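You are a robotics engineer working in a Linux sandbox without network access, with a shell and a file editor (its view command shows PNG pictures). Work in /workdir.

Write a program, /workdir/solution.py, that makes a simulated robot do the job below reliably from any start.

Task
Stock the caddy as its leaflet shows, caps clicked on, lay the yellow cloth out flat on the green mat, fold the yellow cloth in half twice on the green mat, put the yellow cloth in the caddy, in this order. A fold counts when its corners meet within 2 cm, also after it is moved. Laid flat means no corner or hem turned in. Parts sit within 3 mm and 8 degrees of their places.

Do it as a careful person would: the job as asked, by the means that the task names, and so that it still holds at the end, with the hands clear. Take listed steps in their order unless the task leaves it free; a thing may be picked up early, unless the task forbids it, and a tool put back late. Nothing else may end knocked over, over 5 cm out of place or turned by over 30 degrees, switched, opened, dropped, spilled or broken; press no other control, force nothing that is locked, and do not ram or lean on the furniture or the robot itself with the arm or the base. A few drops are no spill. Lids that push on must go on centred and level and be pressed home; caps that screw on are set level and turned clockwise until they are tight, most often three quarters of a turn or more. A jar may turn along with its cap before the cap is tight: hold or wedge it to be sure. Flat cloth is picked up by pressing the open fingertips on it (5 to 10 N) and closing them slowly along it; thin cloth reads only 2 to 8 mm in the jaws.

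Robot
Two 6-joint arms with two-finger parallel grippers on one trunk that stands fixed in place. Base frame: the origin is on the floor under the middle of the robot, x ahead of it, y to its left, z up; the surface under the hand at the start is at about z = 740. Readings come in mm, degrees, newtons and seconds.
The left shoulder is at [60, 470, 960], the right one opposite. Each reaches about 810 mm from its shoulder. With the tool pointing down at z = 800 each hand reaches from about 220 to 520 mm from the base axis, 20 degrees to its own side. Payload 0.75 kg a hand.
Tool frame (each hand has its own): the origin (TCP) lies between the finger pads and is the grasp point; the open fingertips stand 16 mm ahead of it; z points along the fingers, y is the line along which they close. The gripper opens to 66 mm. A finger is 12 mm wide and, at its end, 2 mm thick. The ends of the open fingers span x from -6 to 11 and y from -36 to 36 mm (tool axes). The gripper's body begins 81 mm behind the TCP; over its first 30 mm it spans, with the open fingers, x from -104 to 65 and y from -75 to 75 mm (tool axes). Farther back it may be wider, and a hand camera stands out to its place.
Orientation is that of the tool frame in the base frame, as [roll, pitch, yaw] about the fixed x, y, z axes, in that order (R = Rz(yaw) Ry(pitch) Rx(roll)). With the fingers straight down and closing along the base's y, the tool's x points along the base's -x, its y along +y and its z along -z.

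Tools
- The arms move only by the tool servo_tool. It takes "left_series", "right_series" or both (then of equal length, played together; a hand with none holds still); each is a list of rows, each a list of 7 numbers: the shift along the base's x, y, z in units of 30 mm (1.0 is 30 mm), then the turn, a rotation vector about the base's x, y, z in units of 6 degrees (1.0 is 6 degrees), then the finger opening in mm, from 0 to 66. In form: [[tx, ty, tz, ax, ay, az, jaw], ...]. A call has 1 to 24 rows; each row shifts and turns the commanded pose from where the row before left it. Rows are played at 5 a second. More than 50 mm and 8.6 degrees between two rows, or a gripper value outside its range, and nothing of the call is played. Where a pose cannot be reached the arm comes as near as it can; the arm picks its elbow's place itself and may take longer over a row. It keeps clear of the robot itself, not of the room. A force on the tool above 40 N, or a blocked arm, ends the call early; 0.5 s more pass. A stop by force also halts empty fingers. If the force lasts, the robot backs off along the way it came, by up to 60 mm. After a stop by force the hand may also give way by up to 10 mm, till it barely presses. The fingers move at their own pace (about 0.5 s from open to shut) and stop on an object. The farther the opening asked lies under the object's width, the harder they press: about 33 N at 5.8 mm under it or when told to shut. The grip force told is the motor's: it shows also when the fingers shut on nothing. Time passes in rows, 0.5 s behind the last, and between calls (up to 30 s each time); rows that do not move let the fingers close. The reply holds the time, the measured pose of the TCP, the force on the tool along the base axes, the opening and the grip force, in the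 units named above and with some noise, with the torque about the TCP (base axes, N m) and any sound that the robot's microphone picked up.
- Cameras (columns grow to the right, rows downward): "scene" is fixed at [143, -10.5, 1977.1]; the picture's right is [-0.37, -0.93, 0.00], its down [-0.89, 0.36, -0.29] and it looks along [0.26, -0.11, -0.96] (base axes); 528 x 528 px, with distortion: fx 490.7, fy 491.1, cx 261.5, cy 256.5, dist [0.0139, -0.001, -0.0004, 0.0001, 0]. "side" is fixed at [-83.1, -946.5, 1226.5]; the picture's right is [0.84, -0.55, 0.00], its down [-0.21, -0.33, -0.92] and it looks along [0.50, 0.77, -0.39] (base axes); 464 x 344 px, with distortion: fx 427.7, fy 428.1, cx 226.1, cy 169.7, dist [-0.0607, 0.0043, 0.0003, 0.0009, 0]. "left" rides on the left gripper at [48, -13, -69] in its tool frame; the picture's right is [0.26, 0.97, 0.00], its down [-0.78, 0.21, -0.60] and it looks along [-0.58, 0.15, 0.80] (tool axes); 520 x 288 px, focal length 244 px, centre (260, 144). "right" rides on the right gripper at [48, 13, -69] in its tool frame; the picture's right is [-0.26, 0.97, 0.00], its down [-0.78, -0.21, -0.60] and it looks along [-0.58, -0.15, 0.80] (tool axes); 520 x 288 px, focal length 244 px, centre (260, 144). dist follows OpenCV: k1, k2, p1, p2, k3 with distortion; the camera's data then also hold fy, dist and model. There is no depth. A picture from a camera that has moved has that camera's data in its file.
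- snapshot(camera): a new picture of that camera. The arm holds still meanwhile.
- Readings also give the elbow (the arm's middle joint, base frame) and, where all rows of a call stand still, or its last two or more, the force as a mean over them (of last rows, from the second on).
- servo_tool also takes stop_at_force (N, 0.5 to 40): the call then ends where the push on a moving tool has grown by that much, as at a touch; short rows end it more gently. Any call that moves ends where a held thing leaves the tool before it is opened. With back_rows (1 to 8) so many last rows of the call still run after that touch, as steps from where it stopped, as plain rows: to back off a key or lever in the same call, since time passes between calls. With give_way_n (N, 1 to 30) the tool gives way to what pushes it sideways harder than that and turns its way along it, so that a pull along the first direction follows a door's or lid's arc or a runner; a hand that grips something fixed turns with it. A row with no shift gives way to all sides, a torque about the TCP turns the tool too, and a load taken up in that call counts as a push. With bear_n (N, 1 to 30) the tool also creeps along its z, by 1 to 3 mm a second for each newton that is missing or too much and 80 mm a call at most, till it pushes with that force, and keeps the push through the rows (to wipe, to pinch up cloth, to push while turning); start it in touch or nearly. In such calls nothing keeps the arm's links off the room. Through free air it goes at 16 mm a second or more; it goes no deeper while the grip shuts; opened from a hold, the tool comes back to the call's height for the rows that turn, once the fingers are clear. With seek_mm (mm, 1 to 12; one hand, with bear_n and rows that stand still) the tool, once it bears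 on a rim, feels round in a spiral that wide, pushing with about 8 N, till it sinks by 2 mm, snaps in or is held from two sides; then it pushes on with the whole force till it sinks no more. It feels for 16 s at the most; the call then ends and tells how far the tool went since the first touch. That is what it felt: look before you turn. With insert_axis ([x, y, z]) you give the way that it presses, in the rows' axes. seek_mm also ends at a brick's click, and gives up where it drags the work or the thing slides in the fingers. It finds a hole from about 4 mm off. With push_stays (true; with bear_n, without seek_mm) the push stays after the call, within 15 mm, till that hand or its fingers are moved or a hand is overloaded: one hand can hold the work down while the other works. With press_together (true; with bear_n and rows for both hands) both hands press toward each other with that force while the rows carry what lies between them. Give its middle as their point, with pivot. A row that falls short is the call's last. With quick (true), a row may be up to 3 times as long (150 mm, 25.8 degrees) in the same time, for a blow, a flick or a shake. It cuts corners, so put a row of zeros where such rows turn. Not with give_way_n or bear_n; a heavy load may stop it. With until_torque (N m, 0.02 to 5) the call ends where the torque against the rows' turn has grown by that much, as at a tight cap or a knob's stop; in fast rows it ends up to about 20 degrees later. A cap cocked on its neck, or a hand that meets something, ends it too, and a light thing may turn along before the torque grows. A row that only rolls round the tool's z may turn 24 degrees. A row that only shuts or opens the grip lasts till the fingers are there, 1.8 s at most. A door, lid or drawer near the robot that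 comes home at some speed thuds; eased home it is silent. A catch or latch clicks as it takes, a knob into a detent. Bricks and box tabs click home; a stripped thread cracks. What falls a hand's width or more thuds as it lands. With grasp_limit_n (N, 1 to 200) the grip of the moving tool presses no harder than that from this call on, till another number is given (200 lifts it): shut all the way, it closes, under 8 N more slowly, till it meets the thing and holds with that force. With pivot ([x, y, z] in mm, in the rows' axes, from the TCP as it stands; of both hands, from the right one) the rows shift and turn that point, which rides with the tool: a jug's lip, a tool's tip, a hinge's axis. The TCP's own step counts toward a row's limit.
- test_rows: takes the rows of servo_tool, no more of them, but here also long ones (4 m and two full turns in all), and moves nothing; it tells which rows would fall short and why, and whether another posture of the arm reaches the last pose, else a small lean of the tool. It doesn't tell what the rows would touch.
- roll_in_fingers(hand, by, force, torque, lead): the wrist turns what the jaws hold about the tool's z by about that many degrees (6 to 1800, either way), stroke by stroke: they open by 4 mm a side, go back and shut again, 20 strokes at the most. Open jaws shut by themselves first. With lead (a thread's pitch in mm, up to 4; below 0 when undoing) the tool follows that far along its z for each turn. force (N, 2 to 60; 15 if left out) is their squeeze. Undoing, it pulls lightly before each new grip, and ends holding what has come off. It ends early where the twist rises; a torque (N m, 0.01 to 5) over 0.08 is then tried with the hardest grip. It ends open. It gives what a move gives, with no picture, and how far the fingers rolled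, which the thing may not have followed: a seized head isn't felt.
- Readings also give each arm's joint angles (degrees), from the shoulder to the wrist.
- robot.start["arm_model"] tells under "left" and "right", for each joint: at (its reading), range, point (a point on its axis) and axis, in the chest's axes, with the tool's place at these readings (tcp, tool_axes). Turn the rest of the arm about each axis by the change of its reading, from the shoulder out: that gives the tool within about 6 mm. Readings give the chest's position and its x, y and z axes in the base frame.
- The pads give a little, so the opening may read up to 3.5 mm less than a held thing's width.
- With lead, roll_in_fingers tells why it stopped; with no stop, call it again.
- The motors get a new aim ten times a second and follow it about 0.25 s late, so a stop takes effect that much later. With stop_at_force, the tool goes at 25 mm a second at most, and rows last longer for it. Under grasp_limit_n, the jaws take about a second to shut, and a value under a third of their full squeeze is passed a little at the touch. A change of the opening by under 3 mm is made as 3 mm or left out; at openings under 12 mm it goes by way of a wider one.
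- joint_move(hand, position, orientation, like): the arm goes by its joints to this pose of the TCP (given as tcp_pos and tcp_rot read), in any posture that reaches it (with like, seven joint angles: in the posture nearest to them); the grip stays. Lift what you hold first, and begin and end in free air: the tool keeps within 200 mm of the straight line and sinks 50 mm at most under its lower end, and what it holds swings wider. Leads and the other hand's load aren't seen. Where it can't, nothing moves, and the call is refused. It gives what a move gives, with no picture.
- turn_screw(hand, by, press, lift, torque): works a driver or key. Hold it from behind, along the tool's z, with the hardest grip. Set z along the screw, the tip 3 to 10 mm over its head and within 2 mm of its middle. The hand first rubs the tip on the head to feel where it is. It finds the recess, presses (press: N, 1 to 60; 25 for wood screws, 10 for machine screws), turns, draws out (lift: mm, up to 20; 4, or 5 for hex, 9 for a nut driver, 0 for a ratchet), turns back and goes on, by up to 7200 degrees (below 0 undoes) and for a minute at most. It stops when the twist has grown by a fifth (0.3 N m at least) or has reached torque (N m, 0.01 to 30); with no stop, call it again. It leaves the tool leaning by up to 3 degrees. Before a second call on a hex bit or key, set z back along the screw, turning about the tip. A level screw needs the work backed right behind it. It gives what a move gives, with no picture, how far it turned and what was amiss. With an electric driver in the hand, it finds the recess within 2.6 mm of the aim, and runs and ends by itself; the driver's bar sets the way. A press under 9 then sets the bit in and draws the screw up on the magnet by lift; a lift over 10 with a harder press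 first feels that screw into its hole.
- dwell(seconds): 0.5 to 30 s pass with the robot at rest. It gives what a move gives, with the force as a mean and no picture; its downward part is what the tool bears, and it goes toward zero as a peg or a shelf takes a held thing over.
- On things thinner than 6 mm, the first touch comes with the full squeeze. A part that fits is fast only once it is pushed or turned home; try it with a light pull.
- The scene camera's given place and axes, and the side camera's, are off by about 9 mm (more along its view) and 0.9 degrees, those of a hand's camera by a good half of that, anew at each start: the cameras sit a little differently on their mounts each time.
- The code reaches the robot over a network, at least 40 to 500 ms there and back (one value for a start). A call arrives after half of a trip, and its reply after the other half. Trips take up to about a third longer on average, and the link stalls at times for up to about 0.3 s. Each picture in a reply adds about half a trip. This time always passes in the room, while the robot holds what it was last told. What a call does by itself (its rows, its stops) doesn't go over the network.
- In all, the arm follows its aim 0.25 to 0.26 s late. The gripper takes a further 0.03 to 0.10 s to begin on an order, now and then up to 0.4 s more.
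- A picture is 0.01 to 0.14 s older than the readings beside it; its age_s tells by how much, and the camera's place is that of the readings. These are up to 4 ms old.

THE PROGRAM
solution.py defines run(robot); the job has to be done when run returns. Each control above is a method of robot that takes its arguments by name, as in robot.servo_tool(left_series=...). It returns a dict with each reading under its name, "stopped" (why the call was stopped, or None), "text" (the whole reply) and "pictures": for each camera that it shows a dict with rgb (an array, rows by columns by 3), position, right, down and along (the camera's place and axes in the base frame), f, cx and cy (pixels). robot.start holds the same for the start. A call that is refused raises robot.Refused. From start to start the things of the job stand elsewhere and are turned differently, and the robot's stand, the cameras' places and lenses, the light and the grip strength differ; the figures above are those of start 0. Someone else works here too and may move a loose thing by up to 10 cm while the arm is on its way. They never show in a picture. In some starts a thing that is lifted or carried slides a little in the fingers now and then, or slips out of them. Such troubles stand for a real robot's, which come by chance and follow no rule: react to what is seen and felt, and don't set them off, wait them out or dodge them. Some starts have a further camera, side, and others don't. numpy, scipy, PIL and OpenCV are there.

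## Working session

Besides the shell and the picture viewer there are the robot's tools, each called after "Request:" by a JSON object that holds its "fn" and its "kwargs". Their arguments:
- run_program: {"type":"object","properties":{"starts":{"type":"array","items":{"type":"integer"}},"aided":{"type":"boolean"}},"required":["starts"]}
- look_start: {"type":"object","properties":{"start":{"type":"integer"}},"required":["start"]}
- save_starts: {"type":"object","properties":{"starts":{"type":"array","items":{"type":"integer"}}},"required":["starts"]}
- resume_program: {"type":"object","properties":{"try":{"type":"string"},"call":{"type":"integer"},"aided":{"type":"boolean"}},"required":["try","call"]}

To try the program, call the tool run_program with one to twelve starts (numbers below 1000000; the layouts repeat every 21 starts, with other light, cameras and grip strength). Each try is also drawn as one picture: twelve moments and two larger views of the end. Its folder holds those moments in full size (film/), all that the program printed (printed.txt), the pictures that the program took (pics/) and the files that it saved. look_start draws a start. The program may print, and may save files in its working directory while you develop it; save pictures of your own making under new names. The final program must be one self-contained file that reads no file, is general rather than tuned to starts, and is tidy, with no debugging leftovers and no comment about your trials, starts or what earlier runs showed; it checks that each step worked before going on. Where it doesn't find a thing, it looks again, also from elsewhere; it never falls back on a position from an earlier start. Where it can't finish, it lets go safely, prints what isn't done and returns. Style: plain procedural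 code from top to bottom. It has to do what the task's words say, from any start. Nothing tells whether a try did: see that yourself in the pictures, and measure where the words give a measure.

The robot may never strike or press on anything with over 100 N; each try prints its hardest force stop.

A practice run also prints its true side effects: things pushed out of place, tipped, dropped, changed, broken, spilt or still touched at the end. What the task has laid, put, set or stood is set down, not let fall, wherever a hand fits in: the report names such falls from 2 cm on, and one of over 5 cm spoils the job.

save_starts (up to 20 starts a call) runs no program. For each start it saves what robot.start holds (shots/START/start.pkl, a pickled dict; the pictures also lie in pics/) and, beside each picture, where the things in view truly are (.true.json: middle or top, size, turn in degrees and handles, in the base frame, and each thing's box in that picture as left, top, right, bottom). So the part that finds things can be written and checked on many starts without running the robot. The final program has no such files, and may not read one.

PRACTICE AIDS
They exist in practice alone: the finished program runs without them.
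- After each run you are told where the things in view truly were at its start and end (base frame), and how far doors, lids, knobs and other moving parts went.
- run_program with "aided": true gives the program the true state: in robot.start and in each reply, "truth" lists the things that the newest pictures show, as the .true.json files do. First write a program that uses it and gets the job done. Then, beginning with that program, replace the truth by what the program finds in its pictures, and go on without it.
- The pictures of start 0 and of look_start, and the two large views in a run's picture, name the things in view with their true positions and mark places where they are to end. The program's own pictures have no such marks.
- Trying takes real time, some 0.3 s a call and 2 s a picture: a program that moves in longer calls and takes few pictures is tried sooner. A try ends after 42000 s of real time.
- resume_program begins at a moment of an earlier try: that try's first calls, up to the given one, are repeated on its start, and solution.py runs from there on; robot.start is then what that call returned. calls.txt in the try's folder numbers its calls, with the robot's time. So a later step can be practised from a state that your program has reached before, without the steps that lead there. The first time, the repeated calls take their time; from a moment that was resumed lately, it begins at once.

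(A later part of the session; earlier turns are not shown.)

```bash
cd /workdir && sed -n 260,500p src/fold.py; cat src/main.py
```

```text
        near_misses += area > 0.94
        strokes = done.count("smooth")
        spread_out = area > 0.9 and shortfall < 12 and (strokes or direction is None or square and sharp)
        if spread_out and gaps.max() > 11 and done.count("rub") < 2 + (gaps.max() > 22) and "iron" not in done:
            rub_corner(outline, corners[gaps.argmax()], middle)
            done.append("rub")
        elif spread_out and gaps.max() < 24 and done.count("iron") < 1 + (gaps.max() < 11):
            for i in np.flatnonzero((gaps > 5.5) | (np.arange(4) == np.argmax(corners @ towards(135)))):
                iron_corner(outline, corners[i], middle)
            done.append("iron")
        elif direction is not None and shortfall < 80 and area > (0.7, 0.88, 0.88, 2)[strokes] and not (square and "iron" in done):
            smooth(corners, direction * (-1)**strokes)
            done.append("smooth")
        elif over_caddy(middle):
            take_out_of_caddy(middle, attempt)
        else:
            misses = 0 if area > 0.58 else misses + 1
            chart = chart if area > 0.78 else cloth_chart(views, middle, HEAPED)
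            one_handed = area < 0.4 and not avoided or misses % 7 == 6
            avoided, direction = lift_and_lay(views, middle, chart, avoided, one_handed, "rub" in done and gaps.max() > 11)
            done = []
    raise Stuck("the cloth could not be laid out flat")


# ---------------------------------------------------------------- folding the cloth and putting it away

END_OPENING, SCOOP_OPENING = 56.0, 36.0


def side_of(corners, azimuth):
    """The middle of the side that faces an azimuth, and the direction from there into the cloth."""
    middles = (corners + np.roll(corners, -1, 0)) / 2
    i = np.argmax(middles @ towards(azimuth))
    return middles[i], unit(middles[i - 2] - middles[i])


def into_caddy(view):
    """The view with the caddy's walls left out, and with its pale floor standing in for the mat."""
    feet = from_caddy(np.array([[-1, -1, 0], [1, -1, 0], [1, 1, 0], [-1, 1, 0]]) * (CADDY_HIGH - 2))
    walls = [np.vstack([ends, ends + CADDY_HIGH[2] * UP]) for ends in np.stack([feet, np.roll(feet, 1, 0)], 1)]
    return dict(blanked(view, walls, 2), maps={"mat": colour_map(view, "pale")})


def overshoot(corners):
    """How far the second fold, if it has just been made, has carried the upper corners past the lower ones."""
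    if "lower corner" not in S:
        return 0
    corner, along = S.pop("lower corner")
    return (corner - corners[np.linalg.norm(corners - corner, axis=1).argmin()]) @ along


def see_folded(folds):
    """Looks at the cloth. Returns its corners and the views if it lies folded so many times with its edges flush."""
    views, middle = find_cloth()
    height = 2 + 4 * folds
    if over_caddy(middle):
        views, height = [into_caddy(view) for view in views], height + TRAY_MIDDLE[2]
    corners, flaw = rectangle_of(outline_of(cloth_chart(views, middle, (height,))))
    sides = np.sort(sides_of(corners)) - SIDE / np.array([2, 2, folds, folds])
    if folds == 1:
        excess = flaw - 10.5, -8 - sides.min(), sides[1] - 9, sides[3] - 14
    else:
        excess = flaw - 14, -13 - sides.min(), sides.max() - 16, overshoot(corners) - 14.5
    report("FOLD%d" % folds); dbg("  area", 0, "flaw", round(flaw, 1), sides_of(corners).round(), corners[:, :2].round().tolist(), np.round(excess))
    return (corners, views) if max(excess) < S["leeway"] else None


def ready(poses, opening, corners, views):
    """Brings these hands over their poses. True if they have got there and the cloth still lies where it was seen."""
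    swing({hand: PARKED[hand] for hand in HANDS if hand not in poses})
    return hover(poses, opening) and not has_moved(views, corners.mean(0), poses)


def fold_first(corners, views):
    """Pinches the middles of both side hems, so that the halves hang together, and lays them down. True if laid."""
    poses = {}
    for hand, side in LEFTWARD.items():
        edge, inward = side_of(corners, 90 * side)
        place = edge + 14 * inward - 0.5 * towards(0)
        poses[hand] = tip_pose(place, heading(inward), stance(hand, [place], heading(inward), GRIPPER)[1])
    if not ready(poses, PINCH_OPENING, corners, views):
        return False
    if not pinch(poses):
        let_go(HANDS)
        return False
    line, yaw, half = held_line()
    end = at([S["front"] + 48, max(0.4 * S["front"] + 16, S["caddy"][1] + 290)], TABLE)
    way = [line_poses(place, 0, half + 1, {hand: turn([0, -tilt, 0]) @ LEVEL_HOLD[hand] for hand in HANDS})
           for place, tilt in trail(end, towards(180), 125, 20, 70)]
    level = {hand: turn(yaw * UP) @ LEVEL_HOLD[hand] for hand in HANDS}
    laid = (carry([line_poses(line + height * UP, yaw, half + 1, level) for height in (80, 165)] + way[:1], 24)
            and carry(way[1:], 20) and all(holds(hand) for hand in HANDS))
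    shots()
    if laid:
        S["spine"] = [tip_of(hand) for hand in HANDS]
        let_go(HANDS)
    else:
        set_down(HANDS)
    return laid


def end_grip(end, along):
    """For the left hand's pinch across the middle of the strip's end: its cost, its lean and its pose.

    The inner finger stands on the cloth, and a slight tilt brings the outer one down on the mat."""
    across = np.cross(along, UP)
    place = end + 18 * along + 6 * across
    cost, lean = min((lean + effort("left", tip_pose(place, heading(across), lean)), lean) for lean in range(0, 36, 5))
    p, R = tip_pose(place + 2 * UP, heading(across), lean)
    return cost, lean, pose_with(FINGERTIP, p + R @ FINGERTIP, turn(4.5 * across) @ R)


def take_end(pose, along):
    """Pins both layers with the inner finger and sweeps their hems up against it with the outer one. True if they are held."""
    if touch_down({"left": pose}, 2):
        shift_with_fingers("left", 20 * along - UP, np.arange(SHUT, END_OPENING - 3, 4)[::-1], grasp_limit_n=200)
        still(["left"], [SHUT] * 2)
        dbg("pinch", [("left", tip_of("left"), reading("left", "gripper_width"))])
    if not holds("left"):
        let_go(["left"])
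    return holds("left")


def fold_second(corners, views):
    """Takes the strip's right end by both hems and turns it over onto the left end. True if turned."""
    (end, along), far = side_of(corners, -90), side_of(corners, 90)[0]
    across = np.cross(along, UP)
    cost, lean, pose = end_grip(end, along)
    if cost > 150 or not ready({"left": pose}, END_OPENING, corners, views) or not take_end(pose, along):
        return False
    start = at(tip_of("left"), TABLE)
    goal = far - 26 * along + ((start - end) @ across + 4) * across
    report("pinched"); dbg("  lean", lean, "tip", (start - end).round(1), "end", end.round(), "far", far.round())
    # Too much lean would bring the tilted hand in line with the forearm, where the wrist cannot follow.
    arc = [carried("left", start + share * (goal - start) + height * UP,
                   turn(-tilt * across) @ turn(max(0, lean - 8) * min(1, 3 * share) * along) @ pose[1])
           for share, height, tilt in ((0.08, 40, 10), (0.28, 72, 25), (0.5, 80, 40), (0.72, 66, 50), (0.9, 38, 50), (1, 20, 50))]
    bared = np.array([end + a * along + b * across for a in range(10, 46, 5) for b in range(-55, 56, 10)])
    both = go("left", *arc[:3], step=18) and holds("left") and shows_cloth(bared) < 0.15
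    report("mid"); dbg("  left behind", shows_cloth(bared))
    if not (both and go("left", *arc[3:], step=18) and go("left", arc[-1]) and holds("left")):
        dbg("fold: back")
        go("left", *arc[2::-1], shifted(pose, 14 * UP), step=18)
        let_go(["left"])
        return False
    shots(); report("over"); dbg("  tip", tip_of("left"), tip_of("left") - goal)
    shift_with_fingers("left", -20 * tool_pose("left")[1][:, 1], (11, 21, 31, 41))
    go("left", shifted(tool_pose("left"), 55 * along), step=12)
    lift_off(["left"])
    shots(); report("open")
    S["lower corner"], S["spine"] = (max(corners, key=lambda corner: corner @ (across - along)), along), []
    return True


def tilted(azimuth, tilt):
    """Fingers one above the other, tilted from straight down towards an azimuth, with the motor to the right of it."""
    return turn(tilt * towards(azimuth - 90)) @ tool_frame(azimuth - 90, 0)


def scoop(corners, views):
    """Slips the right hand's lower finger just under the folded edge and takes all four layers. True if it holds them."""
    edge, inward = side_of(corners, -90)
    lower = FINGERTIP + [0, -SCOOP_OPENING / 2, 0]
    S["askew"] = min(range(0, -33, -8), key=lambda by: -by / 3 + effort(
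        "right", pose_with(lower, edge + 12 * inward, tilted(heading(inward) + by, 50))))
    R = tilted(heading(inward) + S["askew"], 50)
    poses = {"right": pose_with(lower, edge - 10 * inward, R)}
    p = poses["right"][0]
    dbg("  scoop", S["askew"], strain("right", shifted(poses["right"], 20 * inward)), wrist_span("right", poses["right"]), clearance(GRIPPER @ R.T + p))
    if clearance(GRIPPER @ R.T + p) < 4 or not ready(poses, SCOOP_OPENING, corners, views):
        return False
    if touch_down(poses, 3):
        for _ in range(2):
            p, R = tool_pose("right")
            go("right", (p + (edge + 9 * inward - p - R @ lower) * [1, 1, 0], R), step=8, push=-0.5 * UP)
        dbg("  scooped", tool_pose("right")[0] + tool_pose("right")[1] @ lower - edge)
        if close_on_cloth(poses):
            return True
    let_go(poses)
    return False


def draw_into_caddy(views):
    """Trails the held pad over the caddy's wall and lays it on the floor inside. True if it was held to the end."""
    caddy, score = search_caddy(views[0], S["caddy"], 120)
    dbg("  caddy", caddy - S["caddy"], round(score, 2))
    if score > 0.7 and np.linalg.norm((caddy - S["caddy"])[:2]) > 14:
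        S["caddy"] = caddy
    tip, azimuth = tip_of("right"), S["caddy"][2] + 90
    stations = [(tip - 25 * towards(azimuth) + 20 * UP, 50)] + [
        (from_caddy(np.array([TRAY_MIDDLE[0], y, height])), tilt)
        for y, height, tilt in ((min(to_caddy(tip)[1] - 110, 150), 72, 48), (10, 72, 42), (-25, 58, 36), (-52, 38, 30), (-64, 24, 30))]
    way = [carried("right", place, turn(-10 * towards(azimuth) * (i > 1)) @ tilted(azimuth + S["askew"], tilt))
           for i, (place, tilt) in enumerate(stations)]
    done = go("right", *way[:2], step=20)
    shots(); report("hang")
    done = done and go("right", *way[2:], step=16) and holds("right")
    shots(); report("laid"); dbg("  tip", to_caddy(tip_of("right")))
    if done:
        let_go(["right"], 24)
    else:
        set_down(["right"])
    return done


def lies_in_caddy(corners):
    return (np.abs(to_caddy(corners) - TRAY_MIDDLE)[:, :2] < TRAY_HALF + 5).all()


def put_in_caddy(corners, views):
    return lies_in_caddy(corners) or scoop(corners, views) and draw_into_caddy(views)


def again_until(step, seen, look_again):
    """Tries a step on the cloth as it was seen, and while it fails, on the cloth as it is seen anew. True if it worked."""
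    for _ in range(3):
        if not seen or step(*seen):
            return bool(seen)
        seen = look_again()
    return False


def stow_cloth():
    """Lays the cloth flat, folds it twice and puts it in the caddy; begins anew if a fold turns out askew."""
    for leeway in (0, 1, 2, 4, 8, 16):
        S["leeway"] = leeway
        if (again_until(fold_first, spread_cloth(), spread_cloth)
                and again_until(fold_second, see_folded(1), lambda: see_folded(1))
                and again_until(put_in_caddy, see_folded(2), lambda: see_folded(2))):
            seen = see_folded(2)
            if seen and lies_in_caddy(seen[0]):
                return
        dbg("fold: AGAIN")
    raise Stuck("the cloth could not be folded neatly and put in the caddy")

# ---------------------------------------------------------------- the job

def prepare():
    """Finds the caddy, calibrates both arms and the scene camera on it, and finds the parts."""
    for unsure, needed in ((135, 3), (210, 3), (330, 2)):
        swing(PARKED, OPEN)
        first_sight(look("scene"), (520.0, -150.0, 0.0), 330)
        views = []
        for hand in ("right", "left"):
            seen, fitting = calibrate(hand, unsure * (hand == "right"))
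            if fitting < needed:
                break
            views += seen + survey(hand)
            swing({hand: PARKED[hand]})
        else:
            S["leaflet"] = S["caddy"][0] + 158
            learn_scene()
            return note_parts(views)
    raise Stuck("the caddy was not found")


def run(robot):
    begin(robot)
    try:
        prepare()
        for name in PROFILES:
            stock(name)
        rise("right", 930)
        stow_cloth()
        print("The caddy is stocked, and the cloth lies folded in it.")
    except Stuck as problem:
        left_over = [name for name in PROFILES if name not in S["seated"]] + ["cloth"]
        print(f"Not finished: {problem}. Still to be put in the caddy: {', '.join(left_over)}.")
    try:
        for hand in HANDS:
            rise(hand, 930)
        swing(PARKED, OPEN)
    except Stuck as problem:
        print(f"The hands could not be drawn back: {problem}.")
```

```bash
cd /workdir && cat src/motion.py src/kin.py; cat exp/g1.py exp/g2.py exp/h2.py exp/h1.py
```

```text
# ---------------------------------------------------------------- moving the arms

PLAY = np.array([0.05, 0.55, 0.45, 0.15, 0.15, 0.0])  # how far each joint trails its command through friction
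STIFFNESS = np.array([5.0, 5, 4, 2.5, 2, 2.5])  # N m for each degree that a joint is held back


class Stuck(Exception):
    """The step at hand cannot be carried on."""


def call(tool, **arguments):
    try:
        reply = getattr(S["robot"], tool)(**arguments)
    except S["robot"].Refused as refusal:
        raise Stuck(f"{tool} was refused: {refusal}")
    if "time" in reply:
        S["reading"] = reply
    return reply


def reading(hand, name):
    return S["reading"][f"{hand}_{name}"]


def read_joints(hand):
    mirror = 1 if hand == "right" else -1
    return np.delete(reading(hand, "joint angles"), 2) * np.array([mirror, 1, 1, mirror, 1, mirror])


def tool_pose(hand):
    """Where the tool truly is: the readings with the calibration applied."""
    q, model = read_joints(hand), S["model"][hand]
    p, R = chain(hand, q + model[:6])[2]
    return p + model[6:9] + reading(hand, "tcp_pos") - chain(hand, q)[2][0], R


def true_joints(hand):
    return joints_at(hand, tool_pose(hand), read_joints(hand))


def joints_at(hand, pose, near=None):
    return joints_for(hand, (pose[0] - S["model"][hand][6:9], pose[1]), near)


def wrist_span(hand, pose):
    return np.linalg.norm(pose[0] - HAND_LENGTH * pose[1][:, 2] - SHOULDER[hand] - S["model"][hand][6:9])


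def reachable(hand, pose):
    return within_limits(hand, joints_at(hand, pose))


def command_for(hand, q):
    """The pose to ask for so that the joints stand at q, against their friction and the push that is wanted."""
    axes, points, (tcp, _) = chain(hand, q)
    give = np.cross(axes, tcp - points) @ S["push"][hand] / 1000 / STIFFNESS
    return chain(hand, q - S["model"][hand][:6] + PLAY * S["play"][hand] + give)[2]


def rows_for(hand, joints, push=None):
    """Rows that lead a hand from where it is through these joint angles, building up a push (N) on the way."""
    q, rows = true_joints(hand), []
    last = command_for(hand, q)
    pushes = np.linspace(S["push"][hand], np.zeros(3) if push is None else push, len(joints) + 1)[1:]
    for goal, S["push"][hand] in zip(joints, pushes):
        S["play"][hand] = np.clip(S["play"][hand] + (goal - q) / 0.15, -1, 1)
        q, pose = goal, command_for(hand, goal)
        rows.append(np.r_[(pose[0] - last[0]) / 30, turn_vector(pose[1] @ last[1].T) / 6, S["jaw"][hand]])
        last = pose
    return np.array(rows)


def send(rows, **options):
    """Plays rows for one hand or both. True if all of them ran."""
    count = len(next(iter(rows.values())))
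    split = {hand: [] for hand in rows}
    for i in range(count):
        parts = max(int(max(np.linalg.norm(r[i, :3]) * 30 / 49, np.linalg.norm(r[i, 3:6]) * 6 / 8.4)) + 1
                    for r in rows.values())
        for hand, r in rows.items():
            split[hand] += [[float(v) for v in (*(r[i, :6] / parts), r[i, 6])]] * parts
    for first in range(0, len(next(iter(split.values()))), 24):
        series = {hand + "_series": r[first:first + 24] for hand, r in split.items()}
        reply = call("servo_tool", **series, **options)
        S["sounds"] += " ".join(str(value) for key, value in reply.items() if "sound" in key or "heard" in key)
        if reply["stopped"] or any("out of reach" in key for key in reply):
            dbg("STOP", reply["stopped"], [(k, v) for k, v in reply.items() if "out of reach" in k])
            for hand in rows:
                S["play"][hand], S["push"][hand] = np.zeros(6), np.zeros(3)
            return False
    return True


def steps_between(a, b, step):
    turned = np.linalg.norm(turn_vector(b[1] @ a[1].T))
    return int(max(np.linalg.norm(b[0] - a[0]) / step, turned / min(7.0, step / 3))) + 1


def follow(paths, step=38.0, jaws=None, rest=0, push=None, **options):
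    """Moves hands in straight lines through their lists of poses, in time with each other, then rests for some rows."""
    S["jaw"].update(jaws or {})
    last = {hand: tool_pose(hand) for hand in paths}
    joints = {hand: [true_joints(hand)] for hand in paths}
    for goals in zip(*paths.values()):
        goals = dict(zip(paths, goals))
        count = max(steps_between(last[hand], goals[hand], step) for hand in paths)
        for hand in paths:
            for k in range(1, count + 1):
                joints[hand].append(joints_at(hand, blend(last[hand], goals[hand], k / count), joints[hand][-1]))
        last = goals
    return send({hand: rows_for(hand, q[1:] + q[-1:] * rest, push) for hand, q in joints.items()}, **options)


def go(hand, *poses, jaw=None, **options):
    return follow({hand: poses}, jaws=None if jaw is None else {hand: jaw}, **options)


def sweep(goals):
    """Moves hands by their joints, straight from where these stand to where they must. True if all rows ran."""
    ends = {hand: (true_joints(hand), joints_at(hand, pose)) for hand, pose in goals.items()}
    count = 1
    for hand, (a, b) in ends.items():
        way = [chain(hand, a + (b - a) * s)[2] for s in np.linspace(0, 1, 7)]
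        count = max(count, int(6 * max(max(np.linalg.norm(v[0] - u[0]) / 44,
                                           np.linalg.norm(turn_vector(v[1] @ u[1].T)) / 7.8)
                                       for u, v in zip(way, way[1:]))) + 1)
    shares = np.arange(1, count + 1)[:, None] / count
    return send({hand: rows_for(hand, a + (b - a) * shares) for hand, (a, b) in ends.items()})


def swing(goals, jaw=None):
    """Moves hands through free air by their joints, which also unwinds the wrists. True if they have got there."""
    def astray(hand):
        return np.abs(true_joints(hand) - joints_at(hand, goals[hand])).max()

    if jaw is not None:
        S["jaw"].update({hand: jaw for hand in goals})
    if goals and not sweep(goals):
        for hand in [*goals, *goals]:
            if astray(hand) > 4:
                sweep({hand: goals[hand]})
    for hand in goals:
        if astray(hand) > 25:
            q = joints_at(hand, goals[hand]) - S["model"][hand][:6]
            p, R = chain(hand, q)[2]
            mirror = 1 if hand == "right" else -1
            like = np.insert(q * np.array([mirror, 1, 1, mirror, 1, mirror]), 2, 0.0)
            try:
                call("joint_move", hand=hand, position=p.tolist(), like=like.tolist(),
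                     orientation=Rotation.from_matrix(R).as_euler("xyz", degrees=True).tolist())
            except Stuck:
                return False
    return all(astray(hand) < 8 for hand in goals)


def press(hands, force):
    """Has hands that touch something bear straight down on it with this force, without sliding."""
    return send({hand: rows_for(hand, [true_joints(hand)] * 3, -force * UP) for hand in hands})


def still(hands, jaws, **options):
    """Rows that only work the fingers, one for each opening in `jaws`."""
    for hand in hands:
        S["jaw"][hand] = jaws[-1]
    return send({hand: np.c_[np.zeros((len(jaws), 6)), jaws] for hand in hands}, **options)


def shifted(pose, by):
    return pose[0] + by, pose[1]


def pose_with(point, place, R):
    """The pose that brings a point given in the tool's frame to a place."""
    return place - R @ point, R

from itertools import product

import numpy as np
import cv2
from scipy import ndimage
from scipy.optimize import least_squares
from scipy.spatial.transform import Rotation

# Lengths are in mm and angles in degrees. A pose is a pair (position, rotation matrix).

HANDS = ("left", "right")
TABLE = 740.0
UP = np.array([0.0, 0.0, 1.0])
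SHOULDER = {"left": np.array([60.0, 470.0, 960.0]), "right": np.array([60.0, -470.0, 960.0])}
UPPER_ARM = np.array([59.55, 0.0, 300.0])
FOREARM = 300.0
HAND_LENGTH = 199.7
FLANGE_TO_TOOL = np.array([[0.0, 0, 1], [0, 1, 0], [-1, 0, 0]])
JOINT_LOW = np.array([-170, -100, 20, -170, -100, -170])
JOINT_HIGH = np.array([170, 67, 172, 170, 122, 170])
OPEN = 66.0
TIP = 16.0

S = {}  # what the program knows at the moment: readings, commands, calibration, places of things


# ---------------------------------------------------------------- geometry and kinematics

def unit(v):
    return np.asarray(v, float) / max(np.linalg.norm(v), 1e-9)


def wrap(angle):
    return (angle + 180.0) % 360.0 - 180.0


def heading(v):
    return np.degrees(np.arctan2(v[1], v[0]))


def towards(angle):
    return np.array([np.cos(np.radians(angle)), np.sin(np.radians(angle)), 0.0])


def at(xy, z):
    return np.array([xy[0], xy[1], z], float)


def turn(vector):
    return cv2.Rodrigues(np.radians(np.asarray(vector, float)))[0]


def turn_vector(R):
    return Rotation.from_matrix(R).as_rotvec(degrees=True)


def tool_frame(azimuth, lean, roll=0.0):
    """Fingers leaning from straight down towards azimuth; without roll they close along a level line."""
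    return turn([0, 0, azimuth]) @ turn([0, -lean, 0]) @ turn([0, 0, roll]) @ np.diag([-1.0, 1, -1])


def chain(hand, q):
    """Axes of the six joints, a point on each, and the tool's pose."""
    R = turn([0, 0, q[0]])
    axes = [UP, R[:, 1], R[:, 1]]
    elbow = SHOULDER[hand] + R @ turn([0, q[1], 0]) @ UPPER_ARM
    R = R @ turn([0, q[1] + q[2] - 90, 0])
    wrist = elbow + FOREARM * R[:, 0]
    axes.append(R[:, 0])
    R = R @ turn([q[3], 0, 0])
    axes.append(R[:, 1])
    R = R @ turn([0, q[4], 0]) @ turn([q[5], 0, 0])
    axes.append(R[:, 0])
    points = [SHOULDER[hand], SHOULDER[hand], elbow, wrist, wrist, wrist]
    return np.array(axes), np.array(points), (wrist + HAND_LENGTH * R[:, 0], R @ FLANGE_TO_TOOL)


def joints_for(hand, pose, near=None):
    """Joint angles for a pose, elbow up, with the wrist turned nearest to `near`."""
    p, R = pose
    d = p - HAND_LENGTH * R[:, 2] - SHOULDER[hand]
    upper, span = np.linalg.norm(UPPER_ARM), np.linalg.norm(d)
    rise = np.degrees(np.arctan2(d[2], np.hypot(d[0], d[1])))
    at_shoulder = np.degrees(np.arccos(np.clip((upper**2 + span**2 - FOREARM**2) / (2 * upper * span), -1, 1)))
    at_wrist = np.degrees(np.arccos(np.clip((FOREARM**2 + span**2 - upper**2) / (2 * FOREARM * span), -1, 1)))
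    q0 = heading(d)
    q1 = np.degrees(np.arctan2(UPPER_ARM[2], UPPER_ARM[0])) - rise - at_shoulder
    q2 = at_wrist - rise + 90 - q1
    M = (turn([0, 0, q0]) @ turn([0, at_wrist - rise, 0])).T @ R @ FLANGE_TO_TOOL.T
    q3, q5 = np.degrees([np.arctan2(M[1, 0], -M[2, 0]), np.arctan2(M[0, 1], M[0, 2])])
    q4 = np.degrees(np.arccos(np.clip(M[0, 0], -1, 1)))
    options = [np.array([q0, q1, q2, q3, q4, q5]), np.array([q0, q1, q2, q3 + 180, -q4, q5 + 180])]
    if near is None:
        options[1][3:] = wrap(options[1][3:])
        return min(options, key=lambda q: abs(q[3]))
    return min((near + wrap(q - near) for q in options), key=lambda q: np.abs(q - near).sum())


def within_limits(hand, q):
    read = q - S["model"][hand][:6]
    return bool(np.all(read >= JOINT_LOW) and np.all(read <= JOINT_HIGH))


def blend(a, b, s):
    return a[0] + s * (b[0] - a[0]), turn(s * turn_vector(b[1] @ a[1].T)) @ a[1]
NAMES=dict(bottle='blue spray bottle',tube='swab tube',brush='yellow dusting brush',puffer='red air puffer',cap='orange spray cap',lid='green swab lid')
KNOWN={}
def remember():
    for t in LOG.truth or []: KNOWN[t['name']]=t
def true_off(name):
    t,c=true(NAMES[name]),true('white cleaning')
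    if t and c: return (np.array(t['centre'])-c['centre'])[:2]-HOLES[CLOSES.get(name,name)],t['centre'][2]-height_of(name)/2-740-SEAT_HEIGHT[name],t.get('tilt')
def W(p):
    return from_caddy(np.array(p,float)-at(KNOWN['c0'],TABLE),KNOWN.get('caddy0'))
def report(tag):
    remember(); c=KNOWN.get('yellow cloth')
    if c and 'c0' in KNOWN: dbg(tag,W(c['own_corners']).round().astype(int).tolist(),c['lies_open'],c['top_z'],[reading(h,'gripper_width') for h in HANDS])
    else: dbg(tag,[[0,0,740]],0,740)
def shots():
    look('scene')
    try: look('side')
    except Stuck: pass
def setup(robot):
    begin(robot); remember(); prepare(); remember()
    if 'white cleaning caddy' in KNOWN: KNOWN['c0']=KNOWN['white cleaning caddy']['centre'][:2]; KNOWN['caddy0']=S['caddy'].copy()
def run(robot):
    setup(robot)
    k=int(robot.start['left_tcp_pos'][0]*10)%2
    S.update(until=1900); S['top press']=k; print('top press',k)
    for name in PROFILES:
        try: stock(name)
        except Stuck as e: print(e)
        dbg("DONE", name, true_off(name))
    rise("right", 930); print('stocked',S['seated'])
    try: stow_cloth(); print('stowed')
    except Stuck as e: print(e)
    swing(PARKED,OPEN); shots(); report('END')
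def clear_parts():
    for n,full in NAMES.items():
        if full in KNOWN and KNOWN[full]['centre'][1]>KNOWN['c0'][1]+60:
            f=at(W(KNOWN[full]['centre']),TABLE); az=radial('right',f)
            lean=next(l for l in range(0,50,5) if strain('right',shifted(grip_pose(n,f,az,l),110*UP))<100)
            g=grip_pose(n,f,az,lean); rise('right',900); swing({'right':(at(g[0],900),g[1])},OPEN); descend('right',g,(30,0)); still(['right'],[0]); rise('right',930)
            swing({'right':(np.array([480,S['caddy'][1]-230,900.]),tool_frame(0,0))}); still(['right'],[OPEN])
    rise('right',930); swing(PARKED,OPEN)
def cornerat(c,az): return max(c,key=lambda k:k@towards(az))
def closeups(seen,low=True):
    c=cornerat(seen[0],45)
    if low: peer_at(c-20*towards(45),[-1,-1,-0.8]); report('LOW')
    peer_at(c-25*towards(45),[-0.8,-1,-1.8]); report('TOP')
def run(robot):
    setup(robot); clear_parts(); S['seated'] = list(PROFILES); S['feet']={}
    S.update(until=620, leeway=12)
    try:
        while True:
            if not again_until(fold_first, spread_cloth(), spread_cloth): continue
            seen=see_folded(1)
            if not seen: continue
            peer_at(cornerat(seen[0],45)-15*towards(45),[-1,-1,-0.8]); report('LOW1L')
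            peer_at(cornerat(seen[0],-45)-15*towards(-45),[-0.7,1,-0.7]); report('LOW1R')
            if again_until(fold_second, seen, lambda: see_folded(1)): break
        S['leeway']=99; seen=see_folded(2); closeups(seen)
        again_until(put_in_caddy, seen, lambda: see_folded(2))
        seen=see_folded(2); closeups(seen,False)
        c=cornerat(seen[0],45)
        for k in range(2):
            a=c+np.array([-35,-55,8.]); stroke=[a,a+np.array([3,15,0.])]
            swing(PARKED,OPEN); slide({'right':stroke},4); swing(PARKED,OPEN); shots(); report('STROKE')
        closeups(seen,False)
    except Stuck as e: print(e)
    swing(PARKED, OPEN); shots(); report('END')
def run(robot):
    quick_prepare(robot); learn_scene(); S['seated'] = list(PROFILES)
    S.update(until=520, slack={1: 4, 2: 99})
    try:
        while not (again_until(fold_first, spread_cloth(), spread_cloth)
                   and again_until(fold_second, see_folded(1), lambda: see_folded(1))): dbg('fold: AGAIN')
        again_until(put_in_caddy, see_folded(2), lambda: see_folded(2))
        see_folded(2)
    except Stuck as e: print(e)
    swing(PARKED, OPEN); shots(); report('END')
```

```bash
cd /workdir && cat src/stock.py
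```

```text
# ---------------------------------------------------------------- stocking the caddy

HOLES = {"bottle": (101.5, 69.5), "tube": (101.5, 21.7), "brush": (101.5, -20), "puffer": (101.5, -67.3)}
CLOSES = {"lid": "tube", "cap": "bottle"}
SEAT_HEIGHT = {"bottle": 4, "tube": 4, "brush": 4, "puffer": 4, "lid": 76, "cap": 90}  # of the foot, over the mat
ENTRY_HEIGHT = {"bottle": 26, "tube": 26, "brush": 26, "puffer": 26, "lid": 87, "cap": 110}
GRIP_HEIGHT = {"bottle": 60, "tube": 60, "brush": 62, "puffer": 50, "lid": 10, "cap": 12}
GRIP_FORCE = {"bottle": 25, "tube": 20, "brush": 25, "puffer": 28, "lid": 28, "cap": 28}
SQUEEZED = {"puffer": (31, 72)}  # heights between which the grip changes a part's outline
PAD = np.array([4.0, 0, 8])  # the middle of the pads, in the tool's frame
CARRY_HEIGHT = 122.0
EARLY = 6.5  # a part that stops so far above its seat's mouth hangs lower in the fingers than it looked
PART_VIEWS = {"right": [((380, -430, 1020), 0, -20), ((360, -240, 1020), 20, -22), ((350, -100, 985), 50, -8)],
              "left": [((335, 90, 1010), -45, -22)]}


def seat_of(name):
    return from_caddy(np.array([*HOLES[CLOSES.get(name, name)], SEAT_HEIGHT[name]], float))


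def grip_width(name, across=0):
    if name == "brush":
        return 2 * (section(name, 50)[0] if across else BRUSH_HALF_WIDTH)
    return 2 * section(name, GRIP_HEIGHT[name])[0]


def gripper_pieces(opening):
    """Points all over each finger and each block of the gripper's body, in the tool's frame."""
    fingers = [np.array([[x, side * (opening / 2 + share * min(2 + 0.48 * d, 23)), TIP - d] for d in range(0, 85, 4)
                         for x in np.linspace(max(-0.42 * d, -29), min(10 + 0.27 * d, 27), 3 + d // 10)
                         for share in (0.1, 1)]) for side in (-1, 1)]
    blocks = [(np.linspace(-32, 22, 5), np.linspace(-76, 76, 13), (-68, -97)),
              (np.linspace(35, 66, 3), np.linspace(-5, 28, 3), (-66, -90)),
              (np.linspace(-106, -40, 5), np.linspace(-48, 48, 7), (-92, -135))]
    return fingers + [np.vstack([grid(xs, ys, z) for z in zs]) for xs, ys, zs in blocks]


def clearance(points, but=None):
    """The least distance from these points to the caddy, its leaflet and the parts."""
    local = to_caddy(points)
    outside, inside = np.max(np.abs(local) - CADDY_HIGH, 1), np.min(TRAY_HALF - np.abs(local - TRAY_MIDDLE)[:, :2], 1)
    gaps = [np.maximum(outside, inside), S["leaflet"] + 0.3 * local[:, 2] - points[:, 0]]
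    for name, foot in [*S["feet"].items(), *((name, seat_of(name)) for name in S["seated"])]:
        if name not in (but, CLOSES.get(but)):
            heights, radii, _ = zip(*PROFILES[name])
            z = points[:, 2] - foot[2]
            radius = BRUSH_HALF_WIDTH if name == "brush" else np.interp(z, heights, radii)
            gaps.append(np.maximum(np.linalg.norm((points - foot)[:, :2], axis=1) - radius, z - heights[-1]))
    return np.min(gaps)


def strain(hand, pose):
    """How awkward a pose is for an arm: 0 when easy, over 100 when out of the question."""
    q, span = joints_at(hand, pose), wrist_span(hand, pose)
    return (200 * (not within_limits(hand, q) or span > 594) + max(0, span - 560) / 4 + max(0, 30 - abs(q[4]))
            + max(0, abs(q[3]) - 40) / 4 + max(0, abs(q[5]) - 110) / 4)


def would_reach(hand, poses):
    last, rows = tool_pose(hand), []
    for pose in poses:
        rows.append([*((pose[0] - last[0]) / 30).tolist(), *(turn_vector(pose[1] @ last[1].T) / 6).tolist(), OPEN])
        last = pose
    return not any("fall short" in key for key in call("test_rows", **{hand + "_series": rows}))


def grip_pose(name, foot, azimuth, lean):
    return pose_with(PAD, foot + GRIP_HEIGHT[name] * UP, tool_frame(azimuth, lean))


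def grip_cost(name, foot, azimuth, lean, opening, rise):
    pose = grip_pose(name, foot, azimuth, lean)
    points = np.vstack(gripper_pieces(opening)) @ pose[1].T + pose[0]
    to_heap = np.linalg.norm(points[points[:, 2] < TABLE + 35, None, :2] - S["heap"][:, :2], axis=2)
    return (max(strain("right", pose), strain("right", shifted(pose, rise * UP)))
            + 4 * max(0, 7 - clearance(points, name)) + max(0, 12 - np.min(to_heap, initial=99))
            + abs(wrap(azimuth - radial("right", foot))) / 40)


def plan_grips(name, foot, yaw):
    """Ways to carry a part to its seat, best first: lean, azimuth at the pick, azimuth at the seat, width held."""
    seat, plans = seat_of(name), []
    for lean in (0, 8, 14, 20, 26, 32, 38, 44):
        if name == "brush":
            pairs = [(yaw + k + flip, S["caddy"][2] + k, grip_width(name, k)) for k in (0, 90, -90) for flip in (-180, 0, 180)]
        else:
            azimuth = min(range(-45, 91, 15), key=lambda a: grip_cost(name, seat, a, lean, grip_width(name) + 6, 50))
            pairs = [(a, azimuth, grip_width(name)) for a in radial("right", foot) + np.arange(-90, 91, 15)]
        plans += [(grip_cost(name, foot, pick, lean, width + 16, CARRY_HEIGHT) + abs(lean - 18) / 6
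                   + grip_cost(name, seat, place, lean, width + 6, 50), lean, pick, place, width)
                  for pick, place, width in pairs]
    dbg("plans", [np.round(p, 1).tolist() for p in sorted(plans)[:2]])
    return [plan[1:] for plan in sorted(plans) if plan[0] < 200]


def note_heap(views):
    """Notes where on the mat the crumpled cloth lies."""
    places = grid(np.arange(250, 720, 10), S["caddy"][1] + np.arange(-200, 520, 10), TABLE + 4)
    free = np.array([sample(view["free"], project(view, places), order=0) for view in views])
    cloth = np.array([sample(colour_map(view, "cloth"), project(view, places)) for view in views])
    S["heap"] = places[(cloth * free).sum(0) > 0.75 * free.sum(0) + 0.2]


def note_parts(views):
    feet = {name: find_part(name, views) for name in PROFILES if name not in S["seated"]}
    S["feet"] = {name: foot for name, foot in feet.items() if foot is not None}
    note_heap(views)


def survey(hand, aside=0.0):
    return [look_from(hand, (np.add(place, (0, aside, 0)), tool_frame(azimuth, lean)))
            for place, azimuth, lean in PART_VIEWS[hand]]


def look_round(attempt):
    """Finds anew the parts that are still on the mat, from other places with each attempt."""
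    views = []
    for hand in ("right", "left"):
        views += survey(hand, (40.0, 0.0, -60.0)[attempt % 3])
        swing({hand: PARKED[hand]})
    note_parts(views + [look("scene")])


def rise(hand, z):
    pose = tool_pose(hand)
    if pose[0][2] < z:
        go(hand, (at(pose[0], z), pose[1]))


def descend(hand, pose, stages):
    """Comes down on a pose in stages, each of which puts right what the last one missed."""
    for height in stages:
        if not go(hand, shifted(pose, height * UP), step=26):
            return False
    return True


def pick_part(name, attempt):
    """Takes a standing part. Returns its pose in the tool's frame and the yaw it is to get, or None."""
    foot = S["feet"][name]
    middle = foot + height_of(name) / 2 * UP
    azimuth, least = radial("right", foot) + (0, 30, -30)[attempt % 3], max(0.38 - 0.04 * attempt, 0.26)
    first = look_from("right", viewpoint("right", middle, azimuth, 5, 200, 890))
    by_colour, score = search_part(name, [first], foot, 15)
    x, fit = max((fit_standing(name, [first], start) for start in (foot, by_colour)), key=lambda found: found[1])
    dbg("first", name, x, round(score, 2), round(fit, 2))
    if score < 0.25 or fit < least:
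        return None
    foot = S["feet"][name] = at(x, TABLE)
    for lean, azimuth, place, width in plan_grips(name, foot, x[2])[:8]:
        grip = grip_pose(name, foot, azimuth, lean)
        above = shifted(grip, (height_of(name) + 32 - GRIP_HEIGHT[name]) * UP)
        high = at(grip[0], max(890, above[0][2])), grip[1]
        if would_reach("right", [high, grip]):
            break
    else:
        return None
    swing({"right": high})
    go("right", above, above)
    second = look("right")
    (x2, fit), yaw = fit_part(name, [second], standing, np.array([8, 8, 10.0]), x, (14, 8, 4, 2.5)), x[2]
    x, both = fit_part(name, [first, second], standing, np.array([8, 8, 10.0]), x2, (4, 2.5))
    dbg("second", x2, round(fit, 2), x, round(both, 2), lean, round(azimuth), place)
    if fit < least:
        return None
    if name == "brush":
        azimuth += x[2] - yaw
    grip = grip_pose(name, at(x, TABLE), azimuth, lean)
    S["jaw"]["right"] = min(width + 16, OPEN)
    if not descend("right", grip, (30, 12, 0)):
        return None
    dbg("off", tool_pose("right")[0] - grip[0])
    still(["right"], [0], grasp_limit_n=GRIP_FORCE[name])
    dbg("width", reading("right", "gripper_width"), reading("right", "grasp_force"))
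    if abs(reading("right", "gripper_width") - width + 1.5) > 7:
        still(["right"], [min(width + 16, OPEN)])
        return None
    p, R = tool_pose("right")
    yaw = x[2] if name == "brush" else azimuth
    held = (at(x, TABLE) - p) @ R * [1, 0, 1], R.T @ turn([0, 0, yaw])
    return held, yaw + place - azimuth - S["caddy"][2]


def tool_for(held, foot, yaw):
    return pose_with(held[0], foot, turn([0, 0, yaw]) @ held[1].T)


def held_pose(held):
    p, R = tool_pose("right")
    return p + R @ held[0], R @ held[1]


def blanked(view, pieces, margin):
    """The view with these convex pieces, each a set of points, left out."""
    hidden = np.zeros(view["free"].shape, np.uint8)
    for points in pieces:
        cv2.fillConvexPoly(hidden, cv2.convexHull(np.clip(project(view, points), -3000, 3000).astype(np.int32)), 1)
    return dict(view, free=view["free"] * (1 - cv2.dilate(hidden, np.ones((2 * margin + 1,) * 2, np.uint8))))


def without(view, poses):
    """The view with these parts, given with their poses, left out."""
    stacks = [rings(name, 20) @ R.T + p for name, (p, R) in poses.items()]
    return blanked(view, [np.vstack(pair) for stack in stacks for pair in zip(stack, stack[1:])], 3)


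def without_gripper(view, hand, margin):
    if view["name"] == hand:
        return view
    p, R = tool_pose(hand)
    return blanked(view, [points @ R.T + p for points in gripper_pieces(reading(hand, "gripper_width"))], margin)


def in_front(view, pose, but=None):
    """The poses of the seated parts that are nearer to the camera than a pose."""
    poses = {name: (seat_of(name), turn([0, 0, S["caddy"][2]])) for name in S["seated"] if name != but}
    distance = np.linalg.norm((pose[0] - view["t"])[:2])
    return {name: other for name, other in poses.items()
            if np.linalg.norm((other[0] - view["t"])[:2]) < distance - 20 or CLOSES.get(name, "") == but}


def hole_rims():
    """Samples of the rims of the rack's empty holes, in the caddy's frame."""
    out = [np.zeros((0, 9))]
    for name in set(HOLES) - set(S["seated"]):
        corners = rings(name)[0] + 0.5 * np.array([towards(a) for a in np.arange(0, 360, 7.5)])
        if name == "brush":
            corners = np.array([[7.5, 13.5, 0], [-7.5, 13.5, 0], [-7.5, -13.5, 0], [7.5, -13.5, 0]])
        corners = corners[::2 if name != "brush" else 1] + at(HOLES[name], RACK_HIGH[2])
        out += [line_samples(a, b, np.cross(unit(b - a), UP), 2.5) for a, b in zip(corners, np.roll(corners, -1, 0))]
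    return np.vstack(out)


def sunk(pose):
    """The heights on a part that the rack hides."""
    return -1, TABLE + RACK_HIGH[2] + 2 - pose[0][2]


def rack_edges(view, radius):
    """Edges of the caddy, of its empty holes and of the parts that stand in it, all placed in the room."""
    upright = turn([0, 0, S["caddy"][2]])
    seated = {name: (seat_of(name), upright) for name in S["seated"]}
    bare = without(view, seated)
    points, pixels, normals = caddy_edges(bare, radius)
    edges = [(from_caddy(points), pixels, normals)]
    rims = hole_rims()
    rims = np.c_[from_caddy(rims[:, :3]), rims[:, 3:6] @ upright.T, rims[:, 6:] @ upright.T]
    if len(rims):
        pixels, normals, found = find_edges(bare, np.minimum(brightness(view), 90), rims, radius, 5)
        edges.append((rims[found, :3], pixels[found], normals[found]))
    for name, pose in seated.items():
        points, pixels, normals = part_edges(without(view, in_front(view, pose, name)), name, pose, radius,
                                             sunk(pose))[0]
        edges.append((points @ upright.T + pose[0], pixels, normals))
    return [np.vstack(column) for column in zip(*edges)]


def sight(name, held):
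    """Sees the held part and the rack with both hands' cameras, and notes if the caddy has crept.

    Returns how the part lies in the fingers; the same with the arm's own error added, to steer by; and how much of the
    part's outline agrees."""
    still(["right"], [0])
    views, (p, R) = [look(hand) for hand in HANDS], tool_pose("right")
    grip = held[0] + held[1][:, 2] * GRIP_HEIGHT[name]

    def in_tool(x):
        turned = turn([x[15], x[16], 0]) @ held[1] @ turn([0, 0, x[17]])
        return grip + x[12:15] - turned[:, 2] * GRIP_HEIGHT[name], turned

    def scene(x):
        fitted = [dict(view, R=view["R"] @ turn(y[:3]), t=view["t"] + y[3:] - at(x[18:], 0))
                  for view, y in zip(views, (x[:6], x[6:12]))]
        swivel = fitted[1]["R"] @ views[1]["R"].T
        foot, axes = in_tool(x)
        return fitted, (fitted[1]["t"] + swivel @ (p + R @ foot - views[1]["t"]), swivel @ R @ axes)

    def errors(x):
        fitted, (foot, axes) = scene(x)
        return (np.concatenate([edge_errors(view, *edges) for view, edges in zip(fitted, rack)]),
                np.concatenate([edge_errors(view, e[0] @ axes.T + foot, *e[1:]) for view, (e, _) in zip(fitted, part)]))

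    start = x = np.r_[S.get("drift", np.zeros(12)), np.zeros(8)]
    drift = 1.0 if "drift" in S else 3.0
    spread = np.r_[[0.3] * 3, [2 * drift] * 3, [0.2] * 3, [drift] * 3, 2, 0.7, 3, 1.5, 4, 2.5, 1, 1]
    for radius in (10, 6, 4, 2.5, 2.5):
        fitted, pose = scene(x)
        rack = [rack_edges(without(without_gripper(view, "right", 4), {name: pose}), radius) for view in fitted]
        part = [part_edges(without(without_gripper(view, "right", 0), in_front(view, pose)), name, pose, radius, hidden)
                for view, hidden in zip(fitted, (sunk(pose), SQUEEZED.get(name, sunk(pose))))]
        x = least_squares(lambda x: np.r_[0.5 * softened(np.concatenate(errors(x)), radius / 4), (x - start) / spread],
                          x, x_scale=spread, max_nfev=8).x
    fit = (np.abs(errors(x)[1]) < 1.3).sum() / max(sum(count for _, count in part), 25)
    S["drift"], S["caddy"] = x[:12] * np.repeat([0, 1, 0, 1], 3), S["caddy"] + at(x[18:], 0)
    S["FIT"], (foot, axes) = scene(np.r_[x[:18], 0, 0])
    dbg("sight", x, round(fit, 2), [len(e[0]) for e in rack], [len(e[0][0]) for e in part], name,
        "EST", foot + axes[:, 2] * height_of(name) / 2 - seat_of(name) - height_of(name) / 2 * UP, round(tilt(axes)), "TRUE", true_off(name))
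    return in_tool(x), ((foot - p) @ R, R.T @ axes), fit


def tilt(axes):
    return np.degrees(np.arccos(min(axes[2, 2], 1.0)))


def caddy_agreement(view):
    """The share of the caddy's visible outline that is found where the caddy is thought to be."""
    view = without(without_gripper(view, "right", 5), {name: standing([*seat_of(name)[:2], 0]) for name in S["seated"]})
    fitted, edges = fitted_to_caddy(view, (8, 4, 2.5), (0.4, 0.4, 0.4, 3, 3, 3))
    outline = from_caddy(box_outline(CADDY_LOW, CADDY_HIGH, to_caddy(view["t"]), 6)[:, :3])
    moved = np.linalg.norm(fitted["t"] - view["t"])
    share = len(edges[0]) / max(sample(view["free"], project(fitted, outline), order=0).sum(), 20)
    dbg("caddy agrees", round(share, 2), round(moved, 1))
    return share if moved < 9 else 0


def find_caddy(hand):
    """Finds the caddy anew after it has been moved."""
    middle = from_caddy(np.zeros(3))
    views = [without_gripper(look_from(hand, viewpoint(hand, middle, radial(hand, middle) + azimuth, 10, 450)), "right", 5)
             for azimuth in (-15, 5)]
    caddy = max((search_caddy(view, S["caddy"], 120) for view in views), key=lambda found: found[1])[0]
    for radius in (12, 8, 4, 2.5):
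        edges = [caddy_edges(view, radius, caddy) for view in views]
        caddy = least_squares(lambda x: softened(np.concatenate(
            [edge_errors(view, from_caddy(e[0], x), *e[1:]) for view, e in zip(views, edges)] + [0.01 * (x - caddy)]),
            radius / 4), caddy).x
    dbg("caddy", S["caddy"], "->", caddy)
    S["caddy"] = caddy


def watch(name):
    """Brings the left hand's camera to bear on a part's seat, making sure of the caddy's place."""
    for attempt in range(2):
        target = at(seat_of(name), TABLE + 0.5 * ENTRY_HEIGHT[name] + 20)
        view = look_from("left", viewpoint("left", target, radial("left", target) + 7, 24, 320, 920))
        if attempt or caddy_agreement(view) > 0.4:
            return
        find_caddy("left")


def mouth_of(name):
    """The mouth of a part's seat, and axes there: outwards from the shoulder, leftwards and up."""
    mouth = at(seat_of(name), TABLE + ENTRY_HEIGHT[name])
    return mouth, turn([0, 0, radial("right", mouth)])


def off_mouth(name, steer):
    mouth, axes = mouth_of(name)
    dbg("   at", (held_pose(steer)[0] - mouth) @ axes, reading("right", "contact_force"), S["sounds"])
    return (held_pose(steer)[0] - mouth) @ axes


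def lead_foot(name, steer, *offsets, step=9):
    """Shifts the tool so that the held part's foot passes through these offsets from the mouth of its seat."""
    now, axes = off_mouth(name, steer), mouth_of(name)[1]
    go("right", *[shifted(tool_pose("right"), axes @ (offset - now)) for offset in np.array(offsets)], step=step, rest=1)
    return off_mouth(name, steer)


def upright_at(name, held, yaw, offset):
    mouth, axes = mouth_of(name)
    return tool_for(held, mouth + axes @ offset, yaw + S["caddy"][2])


def insert(name, steer, yaw):
    """Lowers the part into its seat until it bears there. False if it has met the rim instead.

    A part for the rack lands a little short and slides outwards until it sinks in; a cap comes straight down."""
    depth, short = ENTRY_HEIGHT[name] - SEAT_HEIGHT[name], 0 if name in CLOSES else -2.5
    S["sounds"] = ""
    lead_foot(name, steer, (short - 2, -1, 6))
    for _ in range(3):
        off = lead_foot(name, steer, (short, 0, 2))
        if off[2] > EARLY:
            return False
        if abs(off[0] - short) < 1.6 and abs(off[1]) < 0.7:
            break
    off = lead_foot(name, steer, (short, 0, -2), (short / 2, 0, -3.5), (0, 0, -5))
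    if off[2] > -3:
        off = lead_foot(name, steer, (0, -1.5, -3), (0, 1.5, -3), (0, 0, -3.5))
    if off[2] > -3:
        return False
    for height in (-0.6 * depth, -depth, -depth):
        if off[2] > 2 - depth:
            go("right", upright_at(name, steer, yaw, (0, 0, height)), step=9, rest=1)
            off = off_mouth(name, steer)
    if name in CLOSES and off[2] > 5 - depth:
        off = lead_foot(name, steer, *[(*(4 * towards(a)[:2]), off[2]) for a in range(0, 361, 60)], (0, 0, off[2] - 2))
    return off[2] < (6 if name in CLOSES else 10) - depth and press(["right"], 4)


def press_until_snap(pose):
    """Bears down harder and harder until something snaps, or the tool sinks well below a pose. True if it has snapped."""
    for force in (12, 19, 26, 32):
        if S["jaw"]["right"] == 0 and reading("right", "gripper_width") > 9 and S["top press"]: break  # dev
        if "snap" not in S["sounds"] and tool_pose("right")[0][2] > pose[0][2] - 4:
            press(["right"], force)
            dbg("   press", force, tool_pose("right")[0] - pose[0], reading("right", "contact_force"), S["sounds"], true_off(S["name"]))
    press(["right"], 0)
    return "snap" in S["sounds"]


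def click_on(name, held):
    """Presses home a cap or lid that sits on its neck: as it is held, and if it slides in the grip, with the fingertips.

    True if it has snapped on; otherwise it is taken again."""
    grip = tool_pose("right")
    on_top = pose_with(np.array([9, 0, TIP]), held_pose(held)[0] + (height_of(name) - 4) * UP, grip[1])
    S["name"] = name  # dev
    if press_until_snap(grip):
        return True
    release(name)
    still(["right"], [0])
    if descend("right", on_top, (22, 5)) and press_until_snap(on_top):
        return True
    go("right", shifted(tool_pose("right"), 25 * UP))
    still(["right"], [grip_width(name) + 16])
    descend("right", grip, (22, 0))
    still(["right"], [0], grasp_limit_n=GRIP_FORCE[name])
    return False


def is_seated(name, steer):
    foot, axes = held_pose(steer)
    off = foot - seat_of(name)
    return np.linalg.norm(off[:2]) < 5.5 and off[2] < 11 and tilt(axes) < 8


def seat_part(name, held, yaw):
    """Brings the held part over its seat and sets it in. Returns how it lies in the fingers, and True if it is in."""
    go("right", upright_at(name, held, yaw, (-45, -20, CARRY_HEIGHT - ENTRY_HEIGHT[name])), step=30)
    watch(name)
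    steer, aims = held, [(0, 0), (0, 0), (0, -2), (0, 2), (2, 0), (-2, 0), (1, -3.5), (1, 3.5)]
    for attempt in range(11):
        if reading("right", "gripper_width") < 4 or not aims:
            break
        off = off_mouth(name, steer)
        if off[2] < 10:
            lead_foot(name, steer, (*off[:2], 20), step=20)
            watch(name)
        go("right", *[upright_at(name, steer, yaw, offset) for offset in ((-26, -12, 26), (-10, -5, 13))], step=20)
        held, steer, fit = sight(name, held)
        if fit < 0.35 - 0.01 * attempt or off_mouth(name, steer)[2] < 6 or tilt(held_pose(steer)[1]) > 3.5 + attempt / 3:
            continue
        aim = mouth_of(name)[1] @ at(aims.pop(0), 0) @ tool_pose("right")[1]
        if not insert(name, (steer[0] - aim, steer[1]), yaw):
            if off_mouth(name, steer)[2] > EARLY:
                held = held[0] - EARLY * held[1][:, 2], held[1]
            continue
        if name in CLOSES:
            seated = click_on(name, held)
        else:
            press(["right"], 0)
            held, steer, fit = sight(name, held)
            seated = fit > 0.3 and is_seated(name, steer)
        if seated:
            return held, True
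    return held, False


def carry_height(held):
    go("right", shifted(tool_pose("right"), (TABLE + CARRY_HEIGHT - held_pose(held)[0][2]) * UP), step=30)


def release(name):
    still(["right"], [min(max(reading("right", "gripper_width"), grip_width(name)) + 12, OPEN)])
    go("right", shifted(tool_pose("right"), (height_of(name) - GRIP_HEIGHT[name] + 35) * UP), step=20)


def set_part(name, held, yaw):
    """Carries the held part to its seat and sets it in. If it will not go in, it is stood back where it was."""
    foot, axes = held_pose(held)
    S["feet"].pop(name)
    carry_height(held)
    held, seated = seat_part(name, held, yaw)
    if seated:
        release(name)
        S["seated"].append(name)
    elif reading("right", "gripper_width") > 4:
        swing({"left": PARKED["left"]})
        carry_height(held)
        pose = tool_for(held, at(foot, TABLE), heading(axes[:, 0]))
        descend("right", pose, (CARRY_HEIGHT, 30, 10, 0))
        release(name)
    return seated


def stock(name):
    for attempt in range(6):
        rise("right", 890)
        if attempt or name not in S["feet"]:
            look_round(attempt)
        got = name in S["feet"] and pick_part(name, attempt)
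        done = got and set_part(name, *got)
        swing({"left": PARKED["left"]})
        if done:
            return
    raise Stuck(f"the {name} could not be put in its place")
```

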